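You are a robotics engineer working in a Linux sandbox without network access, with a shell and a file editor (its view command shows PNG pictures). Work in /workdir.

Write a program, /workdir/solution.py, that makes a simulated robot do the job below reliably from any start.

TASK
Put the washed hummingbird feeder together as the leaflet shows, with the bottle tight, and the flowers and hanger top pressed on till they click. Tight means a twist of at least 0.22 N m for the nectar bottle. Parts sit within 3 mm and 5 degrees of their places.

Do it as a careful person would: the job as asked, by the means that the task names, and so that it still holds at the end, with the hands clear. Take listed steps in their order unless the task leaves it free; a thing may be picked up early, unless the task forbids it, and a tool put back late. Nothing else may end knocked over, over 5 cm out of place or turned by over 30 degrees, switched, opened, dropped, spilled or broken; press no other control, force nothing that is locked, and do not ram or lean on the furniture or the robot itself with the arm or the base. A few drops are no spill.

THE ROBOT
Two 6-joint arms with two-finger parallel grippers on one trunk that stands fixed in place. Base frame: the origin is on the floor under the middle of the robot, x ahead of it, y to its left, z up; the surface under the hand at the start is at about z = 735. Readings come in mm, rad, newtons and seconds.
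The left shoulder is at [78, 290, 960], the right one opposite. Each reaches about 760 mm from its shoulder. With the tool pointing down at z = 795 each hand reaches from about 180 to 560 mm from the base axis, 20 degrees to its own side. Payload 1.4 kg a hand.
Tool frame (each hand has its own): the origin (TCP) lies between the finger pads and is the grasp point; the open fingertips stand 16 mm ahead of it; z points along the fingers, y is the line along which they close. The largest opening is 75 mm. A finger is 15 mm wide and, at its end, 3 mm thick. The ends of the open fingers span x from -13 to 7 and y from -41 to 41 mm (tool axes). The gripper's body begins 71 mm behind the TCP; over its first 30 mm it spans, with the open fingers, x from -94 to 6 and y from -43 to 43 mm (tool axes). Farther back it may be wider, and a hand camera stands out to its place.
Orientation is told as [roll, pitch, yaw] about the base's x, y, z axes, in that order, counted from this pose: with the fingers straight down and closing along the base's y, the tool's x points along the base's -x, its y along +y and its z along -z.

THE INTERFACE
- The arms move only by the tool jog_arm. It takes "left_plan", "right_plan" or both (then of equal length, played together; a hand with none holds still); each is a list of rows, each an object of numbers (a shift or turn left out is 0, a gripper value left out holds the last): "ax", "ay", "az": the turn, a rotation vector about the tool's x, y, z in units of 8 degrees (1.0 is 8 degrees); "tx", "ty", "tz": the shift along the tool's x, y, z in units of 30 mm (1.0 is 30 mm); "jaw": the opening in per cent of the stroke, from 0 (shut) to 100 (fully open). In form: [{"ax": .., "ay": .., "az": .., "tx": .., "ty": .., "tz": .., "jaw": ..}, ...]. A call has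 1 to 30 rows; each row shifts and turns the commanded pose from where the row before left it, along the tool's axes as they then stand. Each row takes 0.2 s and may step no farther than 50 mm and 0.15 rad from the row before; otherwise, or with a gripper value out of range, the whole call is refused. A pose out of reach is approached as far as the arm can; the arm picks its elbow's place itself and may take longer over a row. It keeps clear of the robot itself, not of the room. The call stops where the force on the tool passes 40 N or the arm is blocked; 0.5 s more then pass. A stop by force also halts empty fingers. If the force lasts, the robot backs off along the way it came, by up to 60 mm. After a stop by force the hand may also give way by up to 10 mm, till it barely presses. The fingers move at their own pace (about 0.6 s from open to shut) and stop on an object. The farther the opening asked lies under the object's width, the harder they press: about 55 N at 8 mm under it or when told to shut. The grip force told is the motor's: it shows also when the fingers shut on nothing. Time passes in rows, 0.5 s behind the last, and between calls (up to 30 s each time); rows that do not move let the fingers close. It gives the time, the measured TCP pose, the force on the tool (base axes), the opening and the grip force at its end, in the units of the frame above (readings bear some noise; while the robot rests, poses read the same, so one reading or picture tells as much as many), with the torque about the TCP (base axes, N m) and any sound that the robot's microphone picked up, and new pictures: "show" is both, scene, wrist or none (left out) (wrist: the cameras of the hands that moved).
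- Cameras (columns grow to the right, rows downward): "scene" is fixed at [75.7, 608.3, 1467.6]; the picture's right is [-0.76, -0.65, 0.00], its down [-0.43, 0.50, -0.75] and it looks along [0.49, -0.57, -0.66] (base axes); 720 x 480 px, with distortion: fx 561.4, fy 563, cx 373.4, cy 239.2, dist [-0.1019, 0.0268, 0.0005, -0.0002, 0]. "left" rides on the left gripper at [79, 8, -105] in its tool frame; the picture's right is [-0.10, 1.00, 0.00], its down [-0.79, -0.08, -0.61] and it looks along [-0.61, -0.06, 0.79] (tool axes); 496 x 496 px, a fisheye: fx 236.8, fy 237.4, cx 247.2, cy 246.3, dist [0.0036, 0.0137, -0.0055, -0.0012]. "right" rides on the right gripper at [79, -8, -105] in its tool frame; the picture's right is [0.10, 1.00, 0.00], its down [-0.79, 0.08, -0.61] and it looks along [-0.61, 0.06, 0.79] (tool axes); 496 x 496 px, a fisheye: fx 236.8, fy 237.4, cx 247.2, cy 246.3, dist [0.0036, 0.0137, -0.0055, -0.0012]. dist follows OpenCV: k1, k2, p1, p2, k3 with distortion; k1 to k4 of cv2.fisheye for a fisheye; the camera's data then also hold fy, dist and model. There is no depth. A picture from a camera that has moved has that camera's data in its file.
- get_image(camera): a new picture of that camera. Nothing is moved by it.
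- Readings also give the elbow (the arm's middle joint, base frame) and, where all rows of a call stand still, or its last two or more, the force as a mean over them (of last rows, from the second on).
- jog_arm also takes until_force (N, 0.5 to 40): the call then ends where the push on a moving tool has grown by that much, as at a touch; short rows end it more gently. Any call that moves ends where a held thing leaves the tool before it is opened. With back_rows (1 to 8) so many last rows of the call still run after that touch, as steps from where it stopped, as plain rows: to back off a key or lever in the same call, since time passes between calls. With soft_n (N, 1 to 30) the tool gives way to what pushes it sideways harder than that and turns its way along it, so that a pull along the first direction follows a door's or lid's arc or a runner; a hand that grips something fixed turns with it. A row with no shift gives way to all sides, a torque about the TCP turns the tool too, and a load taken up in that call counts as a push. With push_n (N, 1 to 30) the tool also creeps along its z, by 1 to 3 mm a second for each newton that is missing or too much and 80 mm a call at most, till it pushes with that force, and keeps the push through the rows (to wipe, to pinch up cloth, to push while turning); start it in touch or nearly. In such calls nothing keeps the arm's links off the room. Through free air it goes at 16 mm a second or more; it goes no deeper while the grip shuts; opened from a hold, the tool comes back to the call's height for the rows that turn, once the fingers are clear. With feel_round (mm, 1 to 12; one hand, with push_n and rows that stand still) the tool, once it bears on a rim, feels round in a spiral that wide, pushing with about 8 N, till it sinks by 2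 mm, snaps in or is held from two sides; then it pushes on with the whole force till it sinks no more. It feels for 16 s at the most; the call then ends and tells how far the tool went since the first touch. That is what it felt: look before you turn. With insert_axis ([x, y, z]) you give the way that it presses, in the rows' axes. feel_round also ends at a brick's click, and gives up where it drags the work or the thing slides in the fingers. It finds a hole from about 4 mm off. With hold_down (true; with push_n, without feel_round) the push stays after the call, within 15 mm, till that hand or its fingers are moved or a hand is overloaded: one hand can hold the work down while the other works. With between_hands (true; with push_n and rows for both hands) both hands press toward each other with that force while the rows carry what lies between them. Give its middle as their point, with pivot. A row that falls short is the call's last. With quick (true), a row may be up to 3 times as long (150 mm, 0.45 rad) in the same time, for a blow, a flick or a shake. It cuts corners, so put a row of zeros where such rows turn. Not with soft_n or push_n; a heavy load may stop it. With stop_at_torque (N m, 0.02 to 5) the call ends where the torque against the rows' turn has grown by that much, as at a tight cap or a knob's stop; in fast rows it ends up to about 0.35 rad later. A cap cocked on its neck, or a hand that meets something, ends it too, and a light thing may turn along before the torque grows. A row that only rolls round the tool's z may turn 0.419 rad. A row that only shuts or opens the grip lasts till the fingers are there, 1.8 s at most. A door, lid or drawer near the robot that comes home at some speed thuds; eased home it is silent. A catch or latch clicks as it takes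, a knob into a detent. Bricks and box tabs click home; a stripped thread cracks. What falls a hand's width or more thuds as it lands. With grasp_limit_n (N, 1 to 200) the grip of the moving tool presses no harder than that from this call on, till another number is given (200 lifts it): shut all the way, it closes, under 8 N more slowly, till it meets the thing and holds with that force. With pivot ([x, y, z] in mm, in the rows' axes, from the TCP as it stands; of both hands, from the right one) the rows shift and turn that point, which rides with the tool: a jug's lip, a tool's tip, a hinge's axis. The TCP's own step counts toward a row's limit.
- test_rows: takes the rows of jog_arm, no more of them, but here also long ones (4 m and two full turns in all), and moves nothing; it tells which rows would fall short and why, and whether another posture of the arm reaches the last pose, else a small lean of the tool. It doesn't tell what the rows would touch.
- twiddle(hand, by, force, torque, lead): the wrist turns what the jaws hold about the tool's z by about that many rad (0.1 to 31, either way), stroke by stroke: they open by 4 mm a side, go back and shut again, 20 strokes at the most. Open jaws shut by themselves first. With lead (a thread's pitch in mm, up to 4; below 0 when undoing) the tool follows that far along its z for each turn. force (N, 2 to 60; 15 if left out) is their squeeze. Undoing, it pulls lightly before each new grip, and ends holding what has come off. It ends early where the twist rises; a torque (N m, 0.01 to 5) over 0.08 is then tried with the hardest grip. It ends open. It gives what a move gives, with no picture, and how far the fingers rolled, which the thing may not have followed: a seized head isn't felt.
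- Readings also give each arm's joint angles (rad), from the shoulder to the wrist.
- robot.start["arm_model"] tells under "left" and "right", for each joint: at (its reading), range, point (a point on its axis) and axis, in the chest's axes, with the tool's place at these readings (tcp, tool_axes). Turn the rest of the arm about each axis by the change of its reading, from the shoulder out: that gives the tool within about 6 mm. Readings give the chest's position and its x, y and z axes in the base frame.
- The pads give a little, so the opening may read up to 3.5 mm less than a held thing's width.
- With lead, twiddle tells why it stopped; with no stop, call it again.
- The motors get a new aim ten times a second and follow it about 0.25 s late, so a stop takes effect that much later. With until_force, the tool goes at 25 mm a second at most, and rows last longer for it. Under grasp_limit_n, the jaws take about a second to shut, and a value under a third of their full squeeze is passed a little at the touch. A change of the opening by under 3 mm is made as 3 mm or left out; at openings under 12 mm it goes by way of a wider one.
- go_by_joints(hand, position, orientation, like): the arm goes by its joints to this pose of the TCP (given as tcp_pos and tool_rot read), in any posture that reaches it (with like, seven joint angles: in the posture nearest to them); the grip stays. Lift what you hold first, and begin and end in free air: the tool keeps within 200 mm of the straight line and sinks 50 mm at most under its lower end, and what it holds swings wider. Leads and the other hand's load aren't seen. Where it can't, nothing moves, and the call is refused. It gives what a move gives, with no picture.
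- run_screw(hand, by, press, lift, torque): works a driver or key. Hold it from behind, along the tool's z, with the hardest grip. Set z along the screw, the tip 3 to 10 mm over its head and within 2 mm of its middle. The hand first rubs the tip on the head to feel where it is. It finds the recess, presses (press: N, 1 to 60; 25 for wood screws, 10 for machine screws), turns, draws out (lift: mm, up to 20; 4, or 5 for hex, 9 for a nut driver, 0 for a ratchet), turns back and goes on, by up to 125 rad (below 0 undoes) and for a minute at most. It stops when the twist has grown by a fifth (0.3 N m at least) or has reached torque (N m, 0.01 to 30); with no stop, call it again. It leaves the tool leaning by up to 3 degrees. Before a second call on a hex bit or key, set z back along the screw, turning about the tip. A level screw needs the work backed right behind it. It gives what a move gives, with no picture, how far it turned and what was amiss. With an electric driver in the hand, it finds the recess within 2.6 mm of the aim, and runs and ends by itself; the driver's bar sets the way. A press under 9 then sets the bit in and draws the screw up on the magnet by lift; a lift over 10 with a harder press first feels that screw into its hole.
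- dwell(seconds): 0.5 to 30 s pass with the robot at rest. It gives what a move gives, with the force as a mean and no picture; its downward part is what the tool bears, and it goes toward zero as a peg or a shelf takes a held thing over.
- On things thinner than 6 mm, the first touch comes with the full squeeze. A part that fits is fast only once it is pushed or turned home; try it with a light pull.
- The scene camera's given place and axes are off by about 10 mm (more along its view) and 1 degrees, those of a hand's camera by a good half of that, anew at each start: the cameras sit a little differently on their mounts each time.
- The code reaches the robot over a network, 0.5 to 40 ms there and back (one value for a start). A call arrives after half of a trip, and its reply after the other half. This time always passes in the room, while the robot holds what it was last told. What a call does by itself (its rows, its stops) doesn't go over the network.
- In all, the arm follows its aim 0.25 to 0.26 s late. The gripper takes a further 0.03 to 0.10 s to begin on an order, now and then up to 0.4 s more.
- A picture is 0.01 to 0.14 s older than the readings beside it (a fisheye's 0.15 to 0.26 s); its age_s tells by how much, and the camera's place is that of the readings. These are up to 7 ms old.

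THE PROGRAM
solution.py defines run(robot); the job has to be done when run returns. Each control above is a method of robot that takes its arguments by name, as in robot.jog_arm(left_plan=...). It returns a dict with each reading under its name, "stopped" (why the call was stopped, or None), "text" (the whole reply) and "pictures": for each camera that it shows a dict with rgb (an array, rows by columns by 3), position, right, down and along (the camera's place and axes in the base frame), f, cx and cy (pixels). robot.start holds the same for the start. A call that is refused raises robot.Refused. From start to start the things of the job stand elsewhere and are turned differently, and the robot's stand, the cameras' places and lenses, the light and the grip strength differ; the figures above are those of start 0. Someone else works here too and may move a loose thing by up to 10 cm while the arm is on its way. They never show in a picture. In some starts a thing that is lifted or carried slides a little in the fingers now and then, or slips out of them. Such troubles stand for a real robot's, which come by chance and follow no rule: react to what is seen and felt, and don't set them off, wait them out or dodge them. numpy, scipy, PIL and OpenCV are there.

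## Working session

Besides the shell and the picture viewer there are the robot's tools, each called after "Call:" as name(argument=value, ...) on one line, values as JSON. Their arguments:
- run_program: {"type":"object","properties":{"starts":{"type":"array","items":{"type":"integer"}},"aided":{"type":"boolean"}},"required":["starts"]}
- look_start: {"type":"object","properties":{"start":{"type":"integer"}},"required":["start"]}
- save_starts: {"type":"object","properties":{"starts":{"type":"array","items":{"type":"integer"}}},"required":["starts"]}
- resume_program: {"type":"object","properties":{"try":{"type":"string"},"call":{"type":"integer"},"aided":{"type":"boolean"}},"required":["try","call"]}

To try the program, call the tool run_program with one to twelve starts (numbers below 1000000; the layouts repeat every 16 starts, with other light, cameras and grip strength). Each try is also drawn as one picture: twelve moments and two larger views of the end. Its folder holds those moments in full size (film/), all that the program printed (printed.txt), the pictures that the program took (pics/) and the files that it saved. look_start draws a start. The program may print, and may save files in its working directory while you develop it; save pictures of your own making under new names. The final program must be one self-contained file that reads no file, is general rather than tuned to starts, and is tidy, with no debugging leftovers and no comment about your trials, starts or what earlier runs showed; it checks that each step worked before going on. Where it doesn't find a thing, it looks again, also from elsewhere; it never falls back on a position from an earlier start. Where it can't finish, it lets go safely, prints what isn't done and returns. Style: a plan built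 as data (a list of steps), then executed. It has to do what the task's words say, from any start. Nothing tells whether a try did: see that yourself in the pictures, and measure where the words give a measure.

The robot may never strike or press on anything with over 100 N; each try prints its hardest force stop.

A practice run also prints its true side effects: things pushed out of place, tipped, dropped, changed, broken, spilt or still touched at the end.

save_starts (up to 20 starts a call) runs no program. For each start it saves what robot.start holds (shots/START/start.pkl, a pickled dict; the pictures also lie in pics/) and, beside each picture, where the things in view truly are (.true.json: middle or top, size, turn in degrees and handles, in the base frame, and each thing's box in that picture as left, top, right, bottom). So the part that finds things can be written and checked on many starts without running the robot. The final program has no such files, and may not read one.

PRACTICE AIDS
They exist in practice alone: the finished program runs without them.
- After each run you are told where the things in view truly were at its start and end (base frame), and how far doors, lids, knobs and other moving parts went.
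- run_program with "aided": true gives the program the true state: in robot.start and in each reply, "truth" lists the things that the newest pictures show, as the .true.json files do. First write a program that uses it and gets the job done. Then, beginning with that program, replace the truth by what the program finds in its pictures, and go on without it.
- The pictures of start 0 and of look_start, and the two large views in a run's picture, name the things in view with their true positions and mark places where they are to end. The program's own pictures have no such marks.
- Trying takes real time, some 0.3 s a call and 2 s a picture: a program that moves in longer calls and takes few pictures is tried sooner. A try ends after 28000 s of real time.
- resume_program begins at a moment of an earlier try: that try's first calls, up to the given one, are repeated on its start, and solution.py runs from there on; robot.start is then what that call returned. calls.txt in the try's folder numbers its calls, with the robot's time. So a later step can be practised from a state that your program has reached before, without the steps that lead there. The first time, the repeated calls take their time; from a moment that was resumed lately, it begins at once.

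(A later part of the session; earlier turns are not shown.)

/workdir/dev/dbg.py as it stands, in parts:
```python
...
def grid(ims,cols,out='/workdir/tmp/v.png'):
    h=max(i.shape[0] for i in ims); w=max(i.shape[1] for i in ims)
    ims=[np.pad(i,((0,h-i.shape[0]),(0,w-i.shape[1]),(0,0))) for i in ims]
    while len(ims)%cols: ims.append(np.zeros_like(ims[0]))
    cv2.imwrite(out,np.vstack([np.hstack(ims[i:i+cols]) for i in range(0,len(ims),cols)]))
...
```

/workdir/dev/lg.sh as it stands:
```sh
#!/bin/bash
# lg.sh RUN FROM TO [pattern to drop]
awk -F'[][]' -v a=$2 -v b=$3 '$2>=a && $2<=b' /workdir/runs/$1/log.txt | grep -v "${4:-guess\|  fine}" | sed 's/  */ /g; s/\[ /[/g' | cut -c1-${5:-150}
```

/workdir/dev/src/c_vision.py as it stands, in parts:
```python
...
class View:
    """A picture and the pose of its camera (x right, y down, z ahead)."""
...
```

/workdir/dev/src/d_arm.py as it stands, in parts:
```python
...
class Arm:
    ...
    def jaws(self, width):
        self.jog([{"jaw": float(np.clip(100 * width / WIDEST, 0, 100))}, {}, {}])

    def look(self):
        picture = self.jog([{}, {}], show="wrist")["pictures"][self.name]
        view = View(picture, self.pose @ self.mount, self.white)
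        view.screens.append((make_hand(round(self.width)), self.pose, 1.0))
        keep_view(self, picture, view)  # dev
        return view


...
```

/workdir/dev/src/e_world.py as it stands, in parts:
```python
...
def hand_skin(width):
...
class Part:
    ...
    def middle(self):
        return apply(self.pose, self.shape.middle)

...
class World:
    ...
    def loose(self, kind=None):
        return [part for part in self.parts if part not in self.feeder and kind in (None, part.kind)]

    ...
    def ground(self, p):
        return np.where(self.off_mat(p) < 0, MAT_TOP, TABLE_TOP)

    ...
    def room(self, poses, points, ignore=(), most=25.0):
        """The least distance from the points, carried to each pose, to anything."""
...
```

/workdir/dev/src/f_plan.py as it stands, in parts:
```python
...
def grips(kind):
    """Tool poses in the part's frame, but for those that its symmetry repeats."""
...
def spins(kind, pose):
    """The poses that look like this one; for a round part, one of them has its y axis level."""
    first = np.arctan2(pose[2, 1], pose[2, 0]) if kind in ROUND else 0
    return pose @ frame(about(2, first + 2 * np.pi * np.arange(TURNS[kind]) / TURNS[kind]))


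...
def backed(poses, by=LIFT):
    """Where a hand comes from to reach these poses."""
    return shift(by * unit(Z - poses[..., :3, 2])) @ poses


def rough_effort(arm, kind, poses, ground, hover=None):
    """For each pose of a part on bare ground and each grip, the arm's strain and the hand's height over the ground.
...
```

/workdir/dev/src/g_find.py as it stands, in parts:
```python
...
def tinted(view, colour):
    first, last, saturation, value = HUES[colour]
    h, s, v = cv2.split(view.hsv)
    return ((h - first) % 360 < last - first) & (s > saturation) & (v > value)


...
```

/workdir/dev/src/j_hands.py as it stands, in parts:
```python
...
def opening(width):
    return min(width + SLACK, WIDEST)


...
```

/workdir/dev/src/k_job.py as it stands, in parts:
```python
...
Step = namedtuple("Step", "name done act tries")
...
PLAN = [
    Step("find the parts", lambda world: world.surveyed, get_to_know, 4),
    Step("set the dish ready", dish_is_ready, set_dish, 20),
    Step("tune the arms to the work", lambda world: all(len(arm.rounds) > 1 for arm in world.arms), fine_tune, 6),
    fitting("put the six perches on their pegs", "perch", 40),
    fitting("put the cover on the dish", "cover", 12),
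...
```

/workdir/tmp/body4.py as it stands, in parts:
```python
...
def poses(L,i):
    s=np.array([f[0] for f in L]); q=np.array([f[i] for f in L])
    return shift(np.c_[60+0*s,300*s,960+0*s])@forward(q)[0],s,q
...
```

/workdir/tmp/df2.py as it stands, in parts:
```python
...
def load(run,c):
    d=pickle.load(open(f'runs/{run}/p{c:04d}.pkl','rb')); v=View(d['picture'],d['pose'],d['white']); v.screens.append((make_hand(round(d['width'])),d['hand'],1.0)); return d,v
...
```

Call:
run_program(starts=[4,7,13,15], aided=true)

```text
start 4: the program ran to its end; ended at 297 s after 113 calls; force stops 0; side effects: none; picture: runs/041_start4/film.png
truly, at the start (base frame, mm): nectar dish middle [634.0, 47.0, 773.0], turned 4.0 degrees; feeder cover middle [640.0, 413.0, 758.0], turned -167.0 degrees; perch middle [519.0, 411.0, 754.0], turned 76.0 degrees; perch middle [452.0, 331.0, 754.0], turned 80.0 degrees; perch middle [546.0, 219.0, 754.0], turned 157.0 degrees; perch middle [459.0, 420.0, 754.0], turned 162.0 degrees; perch middle [386.0, 327.0, 742.0], turned 118.0 degrees; perch middle [397.0, -34.0, 749.0], turned 87.0 degrees; feeding flower middle [481.0, -33.0, 755.0], turned 2.0 degrees; feeding flower middle [365.0, -245.0, 743.0], turned -152.0 degrees; feeding flower middle [573.0, -298.0, 743.0], turned -95.0 degrees; feeding flower middle [752.0, -182.0, 743.0], turned 145.0 degrees; feeding flower middle [423.0, -295.0, 743.0], turned 68.0 degrees; feeding flower middle [520.0, -291.0, 743.0], turned 153.0 degrees; nectar bottle middle [700.0, -109.0, 774.0], turned -83.0 degrees; hanger top middle [606.0, -127.0, 769.0], turned -35.0 degrees
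truly, at the end (base frame, mm): nectar dish middle [634.0, 47.0, 773.0], turned 4.0 degrees; feeder cover middle [640.0, 413.0, 758.0], turned -167.0 degrees; perch middle [519.0, 411.0, 754.0], turned 76.0 degrees; perch middle [452.0, 331.0, 754.0], turned 80.0 degrees; perch middle [546.0, 219.0, 754.0], turned 157.0 degrees; perch middle [459.0, 420.0, 754.0], turned 162.0 degrees; perch middle [386.0, 327.0, 742.0], turned 118.0 degrees; perch middle [397.0, -34.0, 749.0], turned 87.0 degrees; feeding flower middle [481.0, -33.0, 755.0], turned 2.0 degrees; feeding flower middle [365.0, -245.0, 743.0], turned -152.0 degrees; feeding flower middle [573.0, -298.0, 743.0], turned -95.0 degrees; feeding flower middle [752.0, -182.0, 743.0], turned 145.0 degrees; feeding flower middle [423.0, -295.0, 743.0], turned 68.0 degrees; feeding flower middle [520.0, -291.0, 743.0], turned 153.0 degrees; nectar bottle middle [700.0, -109.0, 774.0], turned -83.0 degrees; hanger top middle [606.0, -127.0, 769.0], turned -35.0 degrees
fetch: the flower is gone from its place
fetch: the flower lies otherwise than it seemed to
fetch: the flower is not where it should be
fetch: the flower lies otherwise than it seemed to

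start 7: the program ran to its end; ended at 331 s after 153 calls; force stops 0; side effects: none; picture: runs/041_start7/film.png
truly, at the start (base frame, mm): nectar dish middle [600.0, -10.0, 773.0], turned -90.0 degrees; feeder cover middle [681.0, 318.0, 757.0], turned 12.0 degrees; perch middle [448.0, 255.0, 754.0], turned 88.0 degrees; perch middle [357.0, 326.0, 742.0], turned 165.0 degrees; perch middle [518.0, 155.0, 754.0], turned 180.0 degrees; perch middle [449.0, 315.0, 754.0], turned -93.0 degrees; perch middle [547.0, 368.0, 749.0], turned 135.0 degrees; perch middle [388.0, 130.0, 749.0], turned -178.0 degrees; feeding flower middle [461.0, -107.0, 755.0], turned 5.0 degrees; feeding flower middle [388.0, -349.0, 743.0], turned -102.0 degrees; feeding flower middle [350.0, -264.0, 743.0], turned -101.0 degrees; feeding flower middle [779.0, -284.0, 743.0], turned -138.0 degrees; feeding flower middle [544.0, -380.0, 746.0], turned 94.0 degrees; feeding flower middle [696.0, -396.0, 743.0], turned 127.0 degrees; nectar bottle middle [596.0, -190.0, 774.0], turned 90.0 degrees; hanger top middle [612.0, -308.0, 769.0], turned -162.0 degrees
truly, at the end (base frame, mm): nectar dish middle [600.0, -10.0, 773.0], turned -90.0 degrees; feeder cover middle [681.0, 318.0, 757.0], turned 11.0 degrees; perch middle [448.0, 255.0, 754.0], turned 88.0 degrees; perch middle [357.0, 326.0, 742.0], turned 165.0 degrees; perch middle [518.0, 155.0, 754.0], turned 180.0 degrees; perch middle [449.0, 315.0, 754.0], turned -93.0 degrees; perch middle [547.0, 368.0, 749.0], turned 136.0 degrees; perch middle [388.0, 129.0, 749.0], turned -178.0 degrees; feeding flower middle [461.0, -107.0, 755.0], turned 5.0 degrees; feeding flower middle [388.0, -349.0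, 743.0], turned -102.0 degrees; feeding flower middle [350.0, -264.0, 743.0], turned -101.0 degrees; feeding flower middle [778.0, -284.0, 743.0], turned -137.0 degrees; feeding flower middle [328.0, -178.0, 743.0], turned -138.0 degrees; feeding flower middle [696.0, -396.0, 743.0], turned 127.0 degrees; nectar bottle middle [596.0, -190.0, 775.0], turned 2.0 degrees; hanger top middle [612.0, -308.0, 769.0], turned -162.0 degrees
fetch: the flower is gone from its place
fetch: the flower is gone from its place

start 13: the program ran to its end; ended at 454 s after 225 calls; force stops 1, the hardest at 40 N; side effects: none; picture: runs/041_start13/film.png
truly, at the start (base frame, mm): nectar dish middle [646.0, 109.0, 773.0], turned -89.0 degrees; feeder cover middle [639.0, 397.0, 758.0], turned -168.0 degrees; perch middle [518.0, 405.0, 754.0], turned -180.0 degrees; perch middle [518.0, 330.0, 754.0], turned 180.0 degrees; perch middle [575.0, 259.0, 754.0], turned 132.0 degrees; perch middle [455.0, 425.0, 754.0], turned 58.0 degrees; perch middle [358.0, 428.0, 742.0], turned -38.0 degrees; perch middle [395.0, 163.0, 751.0], turned 105.0 degrees; feeding flower middle [510.0, -119.0, 755.0], turned -83.0 degrees; feeding flower middle [780.0, -211.0, 743.0], turned -36.0 degrees; feeding flower middle [452.0, -74.0, 755.0], turned -79.0 degrees; feeding flower middle [376.0, -163.0, 743.0], turned -97.0 degrees; feeding flower middle [455.0, -318.0, 743.0], turned 129.0 degrees; feeding flower middle [573.0, -300.0, 743.0], turned 52.0 degrees; nectar bottle middle [601.0, -52.0, 774.0], turned -158.0 degrees; hanger top middle [591.0, -223.0, 769.0], turned 75.0 degrees
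truly, at the end (base frame, mm): nectar dish middle [645.0, 109.0, 773.0], turned -89.0 degrees; feeder cover middle [639.0, 397.0, 758.0], turned -168.0 degrees; perch middle [518.0, 405.0, 754.0], turned 180.0 degrees; perch middle [518.0, 330.0, 754.0], turned 180.0 degrees; perch middle [575.0, 259.0, 754.0], turned 132.0 degrees; perch middle [455.0, 425.0, 754.0], turned 58.0 degrees; perch middle [358.0, 428.0, 742.0], turned -38.0 degrees; perch middle [394.0, 162.0, 751.0], turned 104.0 degrees; feeding flower middle [509.0, -119.0, 755.0], turned -83.0 degrees; feeding flower middle [328.0, -221.0, 743.0], turned -109.0 degrees; feeding flower middle [451.0, -74.0, 755.0], turned -79.0 degrees; feeding flower middle [376.0, -163.0, 743.0], turned -97.0 degrees; feeding flower middle [455.0, -318.0, 743.0], turned 129.0 degrees; feeding flower middle [573.0, -300.0, 743.0], turned 52.0 degrees; nectar bottle middle [600.0, -52.0, 775.0], turned -70.0 degrees; hanger top middle [590.0, -223.0, 769.0], turned 75.0 degrees
fetch: the flower is gone from its place
fetch: the flower lies otherwise than it seemed to
fetch: the right arm stopped (stopped in row 5 (right hand): the force on the tool passed its limit at 40 N (the readings are from after the stop); the commanded pose is now the measured one)
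fetch: the flower lies otherwise than it seemed to
fetch: the flower lies otherwise than it seemed to
fetch: the flower is gone from its place

start 15: the program ran to its end; ended at 220 s after 85 calls; force stops 0; side effects: none; picture: runs/041_start15/film.png
truly, at the start (base frame, mm): nectar dish middle [600.0, 40.0, 773.0], turned -90.0 degrees; feeder cover middle [640.0, 285.0, 758.0], turned -90.0 degrees; perch middle [495.0, 293.0, 754.0], turned 48.0 degrees; perch middle [369.0, 295.0, 742.0], turned -52.0 degrees; perch middle [521.0, 204.0, 754.0], turned 33.0 degrees; perch middle [446.0, 355.0, 754.0], turned -180.0 degrees; perch middle [509.0, 419.0, 749.0], turned 80.0 degrees; perch middle [446.0, 155.0, 754.0], turned 110.0 degrees; feeding flower middle [518.0, -144.0, 755.0], turned -39.0 degrees; feeding flower middle [400.0, -333.0, 743.0], turned -170.0 degrees; feeding flower middle [457.0, -96.0, 755.0], turned -11.0 degrees; feeding flower middle [358.0, -282.0, 743.0], turned 127.0 degrees; feeding flower middle [567.0, -374.0, 743.0], turned 10.0 degrees; feeding flower middle [750.0, -239.0, 743.0], turned 105.0 degrees; nectar bottle middle [609.0, -152.0, 774.0], turned 35.0 degrees; hanger top middle [662.0, -289.0, 769.0], turned 70.0 degrees
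truly, at the end (base frame, mm): nectar dish middle [600.0, 40.0, 773.0], turned -90.0 degrees; feeder cover middle [640.0, 285.0, 758.0], turned -90.0 degrees; perch middle [495.0, 293.0, 754.0], turned 47.0 degrees; perch middle [369.0, 295.0, 742.0], turned -52.0 degrees; perch middle [521.0, 203.0, 754.0], turned 33.0 degrees; perch middle [446.0, 355.0, 754.0], turned 180.0 degrees; perch middle [509.0, 419.0, 749.0], turned 80.0 degrees; perch middle [446.0, 155.0, 754.0], turned 109.0 degrees; feeding flower middle [518.0, -144.0, 755.0], turned -39.0 degrees; feeding flower middle [400.0, -333.0, 743.0], turned -170.0 degrees; feeding flower middle [457.0, -96.0, 755.0], turned -11.0 degrees; feeding flower middle [358.0, -282.0, 743.0], turned 127.0 degrees; feeding flower middle [567.0, -374.0, 743.0], turned 10.0 degrees; feeding flower middle [758.0, -239.0, 743.0], turned 107.0 degrees; nectar bottle middle [609.0, -152.0, 774.0], turned 34.0 degrees; hanger top middle [662.0, -290.0, 769.0], turned 70.0 degrees
fetch: the flower is gone from its place
```

```bash
cd /workdir; for s in 4 15; do echo == $s; dev/lg.sh 041_start$s 55 300 'guess\|sighting\|  fine' | awk '/STEP fetch/{f=1} f' | head -60; done
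```

```text
== 4
[95] ==== STEP fetch t 258.60 cpu 62 wall 191
[95] drag flower [754.2 -194.7 744.6] right 1.00 [15. -65. 0.] 55.00 [-0.3 0.9 -0. ] [0.05, 1.26, 1.1, -0.21, -0.23, 1.48]
[98] by edges flower 0.24 43 [1.6 -13.9 12.5 2.3 1.8 4.2]
[98] MISHAP the flower is gone from its place
[98] ==== STEP fetch t 265.80 cpu 63 wall 195
[98] leg flower [378.7 -257.9 746. ] 61.99 right 1.61 0 [332.8 -198.4 759.6] 36.99 25.00
[102] seen flower [386.8 -248.8 750. ] 134.98 0.20 was -inf
[102] found [7.4 6.6 -16. 43.4 -58.7 4.1]
[102] MISHAP the flower lies otherwise than it seemed to
[102] ==== STEP fetch t 277.40 cpu 65 wall 202
[102] leg flower [385.7 -249.6 750.6] 134.98 right 6.13 None [330.4 -238.5 759.7] 34.98 35.00
[105] seen flower [379.1 -253. 755.8] 119.86 0.28 was -inf
[105] found [1.9 4.7 2.9 -12.3 9.2 3.6]
[105] raw [-7. -6.9 5. ]
[108] follow flower 0.25 0.33 139 [-1.3 -0.1 -1.3 4.6 3.3 4.3]
[108] MISHAP the flower is not where it should be
[108] ==== STEP fetch t 287.80 cpu 67 wall 208
[110] leg flower [380.6 -251.5 754.3] 119.86 right 5.72 None [318.9 -4. 759.8] 39.86 15.00
[113] seen flower [381.5 -252.3 752.7] 137.31 0.15 was -inf
[113] found [4.6 3.1 -8. 11.5 -13.2 2.4]
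[113] MISHAP the flower lies otherwise than it seemed to
[113] ==== STEP fetch t 296.50 cpu 69 wall 213
== 15
[65] ==== STEP fetch t 188.10 cpu 63 wall 171
[65] drag flower [756. -242.4 743.2] right 2.19 [15. -70. 0.] 52.50 [-0.4 -0.7 -0.6] [0.15, 1.34, 0.8, 0.09, 0.04, -0.79]
[68] seen flower [757.2 -246.3 740.8] 0.10 0.50 was -inf
[68] found [-2.6 -6. -0.1] [3.9 2. -2.4]
[73] follow flower 0.21 0.34 34 [-16.3 0.6 6.7 1.8 -6. -6.7]
[75] press [-1.7 0.5 1.4] [725.7 -249.6 760. ]
[76] press [-2. -0.6 2.6] [724.7 -246.7 758.8]
[77] press [1.6 -0.4 5.7] [724.3 -245.8 758. ]
[77] bearing [-9.1 -0.4 -16. -0.3 2.4 -0. ]
[78] dragged [14.3 -40.3 -4.8 3. 0.4 4.2] [1.2 2.7 3.1]
[82] by edges flower 0.33 33 [0.2 13. 12.1 -3.3 7.2 8. ]
[82] MISHAP the flower is gone from its place
```

```bash
cd /workdir && cat dev/pv.py; grep -v "guess\|sighting" runs/041_start4/log.txt | head -48 | cut -c1-170; python dev/pv.py 041_start4 98 102 105 108
```

```text
"""pv.py RUN call call ... : montage of the program's pictures"""
import sys,pickle,glob,cv2,numpy as np
sys.path.insert(0,'/workdir/dev'); import dbg
a=sys.argv[2:]; files=sorted(glob.glob(f'/workdir/runs/{sys.argv[1]}/p[0-9]*.pkl')); n=[int(f[-8:-4]) for f in files]
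pick=[]
for x in a:
    lo,hi=(x.split('-')+[x])[:2]; pick+=[f for f,k in zip(files,n) if int(lo)<=k<=int(hi)]
ims=[]
for f in pick:
    im=np.ascontiguousarray(pickle.load(open(f,'rb'))['picture']['rgb'][:400,:,::-1]); cv2.putText(im,f[-8:-4],(5,20),0,.6,(0,255,255),2); ims.append(im)
dbg.grid(ims,min(3,len(ims)))
[0] mount left 0.94 [-6.2  1.6  1.4 -0.  -0.   0.5]
[0] mount right 0.91 [-3.9  3.2 12.5  0.1  0.4  0. ]
[0] ==== STEP find the parts t 0 cpu 1 wall 0
[6] search 0.56 843 [639.9  34.4 741.1]
[25] flaws left 8 1.64 [0.3 0.5 0.5 0.7 0.6 0.4] [ 1.  -0.8  0.7  2.4  0.7  2.6] [ 15.1 -19.5   1.3] [0. 0. 0. 0. 0. 0.]
[44] flaws right 8 1.96 [1.  0.9 0.5 0.6 0.8 0.5] [ 0.3 -0.6  0.3  2.   0.3 -3.4] [ 18.2 -14.9   2.1] [0. 0. 0. 0. 0. 0.]
[61]   seen flower [ 380.3 -256.9  743.1] 61.99 0.29 was -inf
[61]   seen flower [ 431.6 -310.8  742.5] 0.21 0.17 was -inf
[61]   seen flower [ 531.1 -304.9  740.1] 0.16 0.06 was -inf
[61]   seen flower [ 525.6 -305.8  745.4] 0.35 0.36 was 0.06
[61]   seen flower [ 579.1 -312.3  743.8] 0.28 0.22 was -inf
[61]   seen hanger [ 607.7 -143.2  770.1] 0.68 0.17 was -inf
[61]   seen perch [398.3 -37.8 754.1] 113.66 0.33 was -inf
[61]   seen flower [483.8 -48.  759.8] 0.17 0.37 was -inf
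[61]   seen flower [ 579.9 -310.6  745.4] 0.51 0.09 was 0.22
[61]   seen hanger [ 608.7 -139.7  772.4] 0.65 0.27 was 0.17
[61]   seen bottle [ 708.2 -121.4  772.2] 89.28 -0.17 was -inf
[61]   seen perch [400.8 -47.8 752.7] 18.09 0.27 was 0.33
[61]   seen flower [ 374.4 -259.9  743.6] 0.38 0.27 was 0.29
[61]   seen flower [ 433.  -308.8  742.5] 0.34 0.16 was 0.17
[61]   seen flower [483.3 -45.5 759. ] 0.22 0.03 was 0.37
[61]   seen perch [386.1 312.5 743.5] 0.58 0.26 was -inf
[61]   seen perch [452.3 405.6 761.3] 0.11 -0.01 was -inf
[61]   seen perch [448.7 318.3 759. ] 0.38 -0.02 was -inf
[61]   seen perch [515.5 397.2 757.2] 0.20 -0.04 was -inf
[61]   seen perch [457.3 406.9 757. ] 0.25 0.34 was -0.01
[61]   seen perch [517.5 398.3 756.1] 0.75 0.37 was -0.04
[61]   seen perch [546.5 207.3 754. ] 0.33 0.04 was -inf
[61]   seen perch [455.9 311.4 744.7] 0.19 0.14 was -0.02
[61]   seen cover [637.1 401.3 758.9] 0.62 0.25 was -inf
[61]   seen perch [547.6 205.5 756.6] 0.28 0.21 was 0.04
[61]   seen perch [402.8 -46.5 752.9] 20.61 0.15 was 0.33
[61]   seen flower [484.8 -42.3 760.1] 0.26 0.09 was 0.37
[61]   seen cover [637.9 398.9 760.4] 0.79 0.12 was 0.25
[61]   seen perch [450.7 314.2 758.8] 0.30 0.05 was 0.14
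[61]   seen perch [385.2 309.1 747.7] 1.13 0.32 was 0.26
[61]   seen perch [457.6 403.1 756.7] 0.33 -0.11 was 0.34
[61]   seen perch [401.1 -48.6 753.2] 20.91 -0.09 was 0.33
[61]   seen perch [545.2 204.3 757.5] 0.34 -0.17 was 0.21
[87]   seen perch [412.4 -41.7 736.5] 75.14 0.35 was 0.14
[91]   seen perch [449.6 312.5 760.1] 0.20 -0.02 was 0.21
[95]   seen flower [ 756.1 -193.5  743.4] 38.38 0.00 was -inf
[95] mat [573.3  72.3 747. ] 1.00 []
[95] ==== STEP fetch t 258.60 cpu 62 wall 191
[95] drag flower [ 754.2 -194.7  744.6] right 1.00 [ 15. -65.   0.] 55.00 [-0.3  0.9 -0. ] [0.05, 1.26, 1.1, -0.21, -0.23, 1.48]
[98]   by edges flower 0.24 43 [  1.6 -13.9  12.5   2.3   1.8   4.2]
[98] MISHAP the flower is gone from its place
[98] ==== STEP fetch t 265.80 cpu 63 wall 195
```

View /workdir/tmp/v.png

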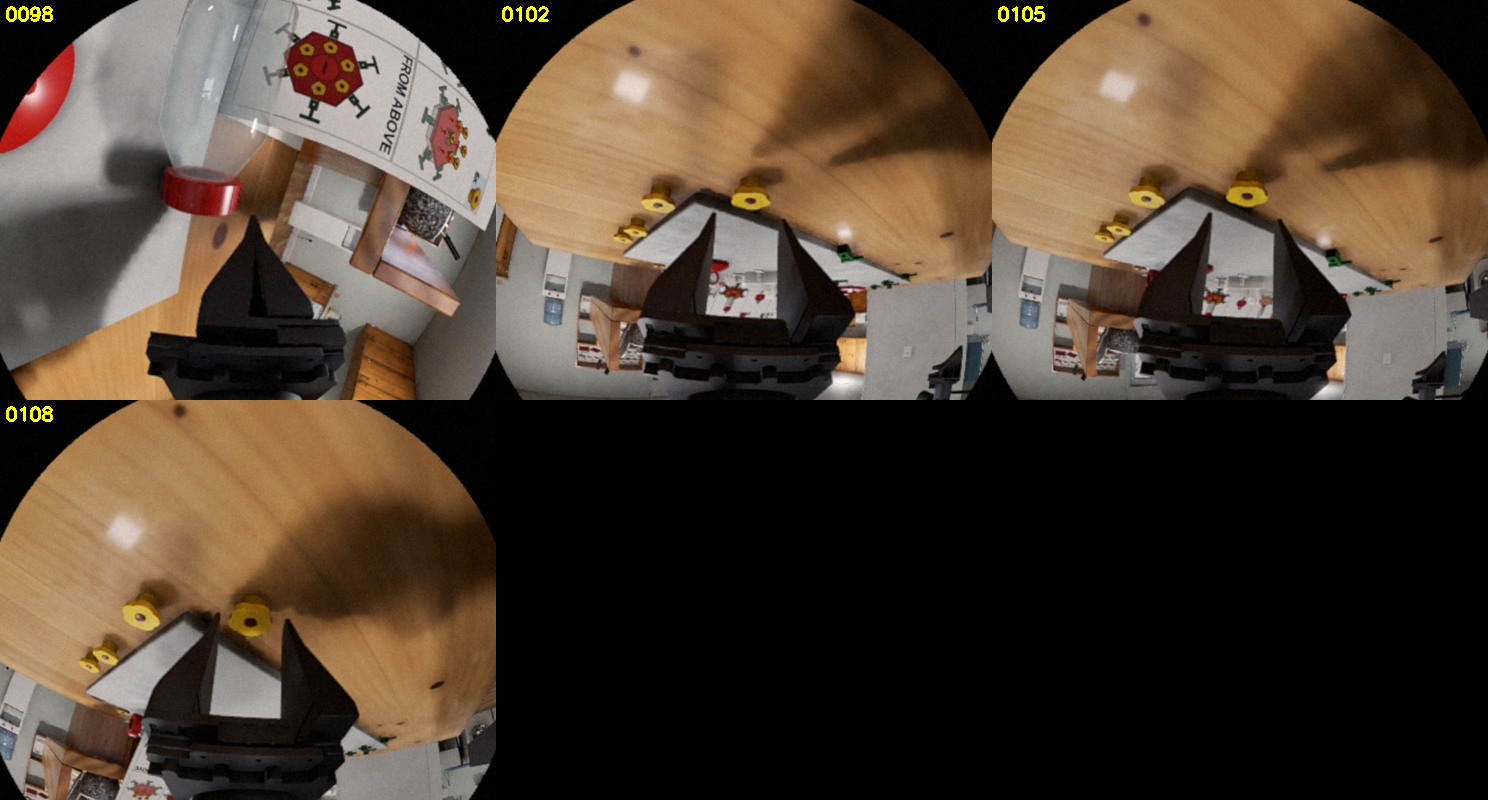

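```bash
cd /workdir && sed -n 1,25p dev/dbg.py; cat > tmp/m1.py <<'E'
import sys; sys.path[:0]=['/workdir/dev/src','/workdir/dev']
from k_job import *
import pickle,dbg
ims=[]
for run,c in [a.split(':') for a in sys.argv[1:]]:
    d=pickle.load(open(f'runs/{run}/p{int(c):04d}.pkl','rb')); v=View(d['picture'],d['pose'],d['white']); print(d['white'])
    im=v.rgb[...,::-1].copy(); m=im.copy()
    for col,c3 in ((YELLOW,(255,0,0)),(GREEN,(255,0,255)),(RED,(255,255,0))): m[tinted(v,col)]=c3
    hue=cv2.applyColorMap(np.clip((v.hsv[...,0]-20)*6,0,255).astype(np.uint8),cv2.COLORMAP_JET)
    ims+=[cv2.resize(x[130:290,100:330],None,fx=2,fy=2,interpolation=0) for x in (im,m,hue)]
dbg.grid(ims,3)
E
python tmp/m1.py 041_start4:102 041_start4:108 041_start15:73; grep guess runs/041_start4/log.txt | grep "^\[10[25]\]"
```

```text
import sys; sys.path[:0]=['/workdir/dev/src','/workdir/dev']
import numpy as np, cv2, pickle, glob
def draw(view,items,scale=4,box=None,pad=15,size=None,label=''):
    """items: (shape,pose[,colour]); returns BGR crop with outlines"""
    from c_vision import Outline
    outs=[(Outline(view,it[0],it[1],2000),it[2] if len(it)>2 else (255,0,255)) for it in items]
    if box is None:
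        uv=np.vstack([o.uv for o,_ in outs]+[np.zeros((0,2))])
        if len(uv)==0: uv=np.array([[0,0],[495,495.]])
        box=np.r_[np.maximum(uv.min(0)-pad,0),np.minimum(uv.max(0)+pad,np.array(view.rgb.shape[1::-1]))].astype(int)
    if size: scale=min(size[0]/(box[2]-box[0]),size[1]/(box[3]-box[1]))
    im=cv2.resize(view.rgb[box[1]:box[3],box[0]:box[2],::-1],None,fx=scale,fy=scale,interpolation=cv2.INTER_CUBIC)
    for o,c in outs:
        for u in o.uv:
            cv2.circle(im,tuple(np.rint(((u-box[:2]+.5)*scale-.5)*16).astype(int).tolist()),14,c,-1,cv2.LINE_AA,4)
    cv2.putText(im,label,(3,14),0,0.5,(0,0,0),3); cv2.putText(im,label,(3,14),0,0.5,(0,255,255),1)
    return im
def grid(ims,cols,out='/workdir/tmp/v.png'):
    h=max(i.shape[0] for i in ims); w=max(i.shape[1] for i in ims)
    ims=[np.pad(i,((0,h-i.shape[0]),(0,w-i.shape[1]),(0,0))) for i in ims]
    while len(ims)%cols: ims.append(np.zeros_like(ims[0]))
    cv2.imwrite(out,np.vstack([np.hstack(ims[i:i+cols]) for i in range(0,len(ims),cols)]))
def campose(p):
    T=np.eye(4); R=np.array([p['right'],p['down'],p['along']]).T; u,_,v=np.linalg.svd(R); T[:3,:3]=u@v; T[:3,3]=p['position']; return T
KIND={'nectar dish':'dish','feeder cover':'cover','perch':'perch','feeding flower':'flower','nectar bottle':'bottle','hanger top':'hanger'}
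[161. 157. 154.]
[161. 157. 154.]
[147. 154. 155.]
[102]     guess flower [ 369.7 -261.5  755. ] [(65, 24, -1, 95), (62, 16, -20, 84), (180, 23, -8, 67), (61, 22, -11, 77), (135, 40, 61, 94), (43, 28, 12, 69), (34, 26, 4, 100), (126, 50, 100, 44), (34, 26, 5, 95), (55, 29, 13, 27)] 0.38 141
[105]     guess flower [ 370.  -261.8  755. ] [(64, 21, -11, 97), (64, 17, -26, 75), (64, 19, -18, 100), (180, 36, 50, 50), (120, 41, 65, 59), (32, 29, 10, 79), (130, 37, 52, 93), (32, 28, 10, 73), (123, 26, 6, 88), (120, 50, 100, 61)] 0.22 135
```

View /workdir/tmp/v.png

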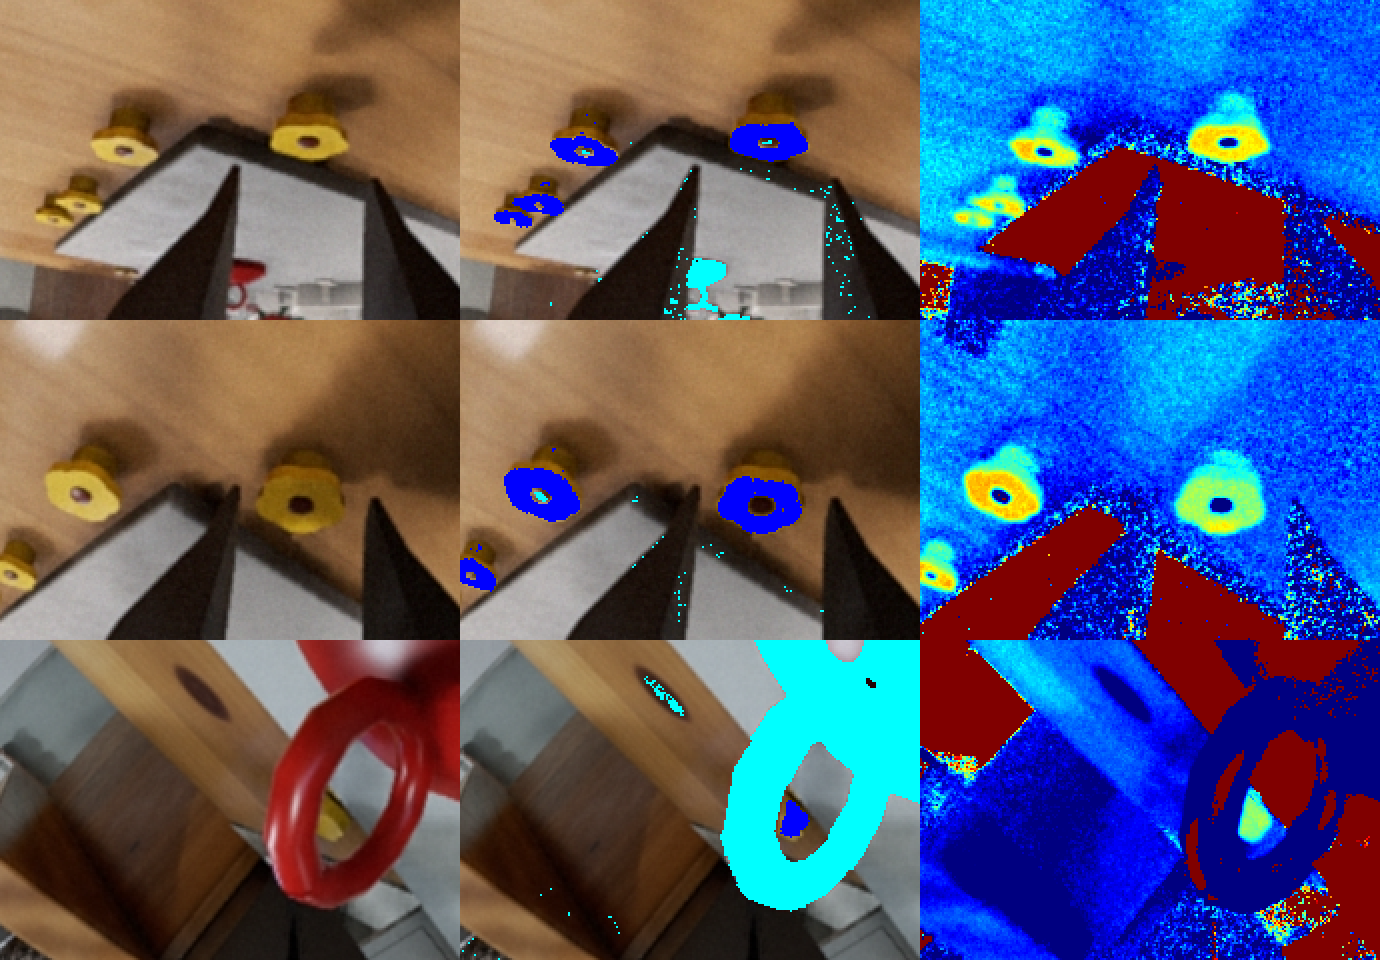

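```bash
cd /workdir && cat > solution.py <<'E'
import sys; sys.path[:0]=['/workdir/dev/src','/workdir/dev']
import k_job, devlog
from k_job import *
def tour(world):
    world.tight=True
    parts=sorted(world.loose(),key=lambda p:p.middle[1])
    for n,p in enumerate(parts):
        options=grips(p.kind); src=spins(p.kind,p.pose)[::max(1,TURNS[p.kind]//8)]
        best=None
        for arm in world.arms:
            if (arm.side>0)!=(p.middle[1]>0): continue
            c=rough_effort(arm,p.kind,src,world.ground(p.middle))[0]+options.costs+2*world.rng.random(len(options.costs))
            for k in np.argsort(c.ravel())[:60]:
                i,g=np.unravel_index(k,c.shape); T=backed(src[i]@options.poses[g])
                if c[i,g]<np.inf and world.room(T[None],hand_skin(int(opening(options.widths[g]))))[0]>10: best=(arm,T,options.widths[g]); break
        if best:
            with suppress(Mishap):
                best[0].jaws(opening(best[2])); go(world,best[0],best[1]); best[0].look(); log('tour',p.kind,p.middle)
k_job.PLAN[1:]=[Step('tour',lambda w: w.tight,tour,1)]
def run(robot):
    devlog.S['stop']=lambda w,name: w.shake>1.0
    try: k_job.run(devlog.Spy(robot))
    except devlog.Stop: pass
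E
```

```text
(no output)
```

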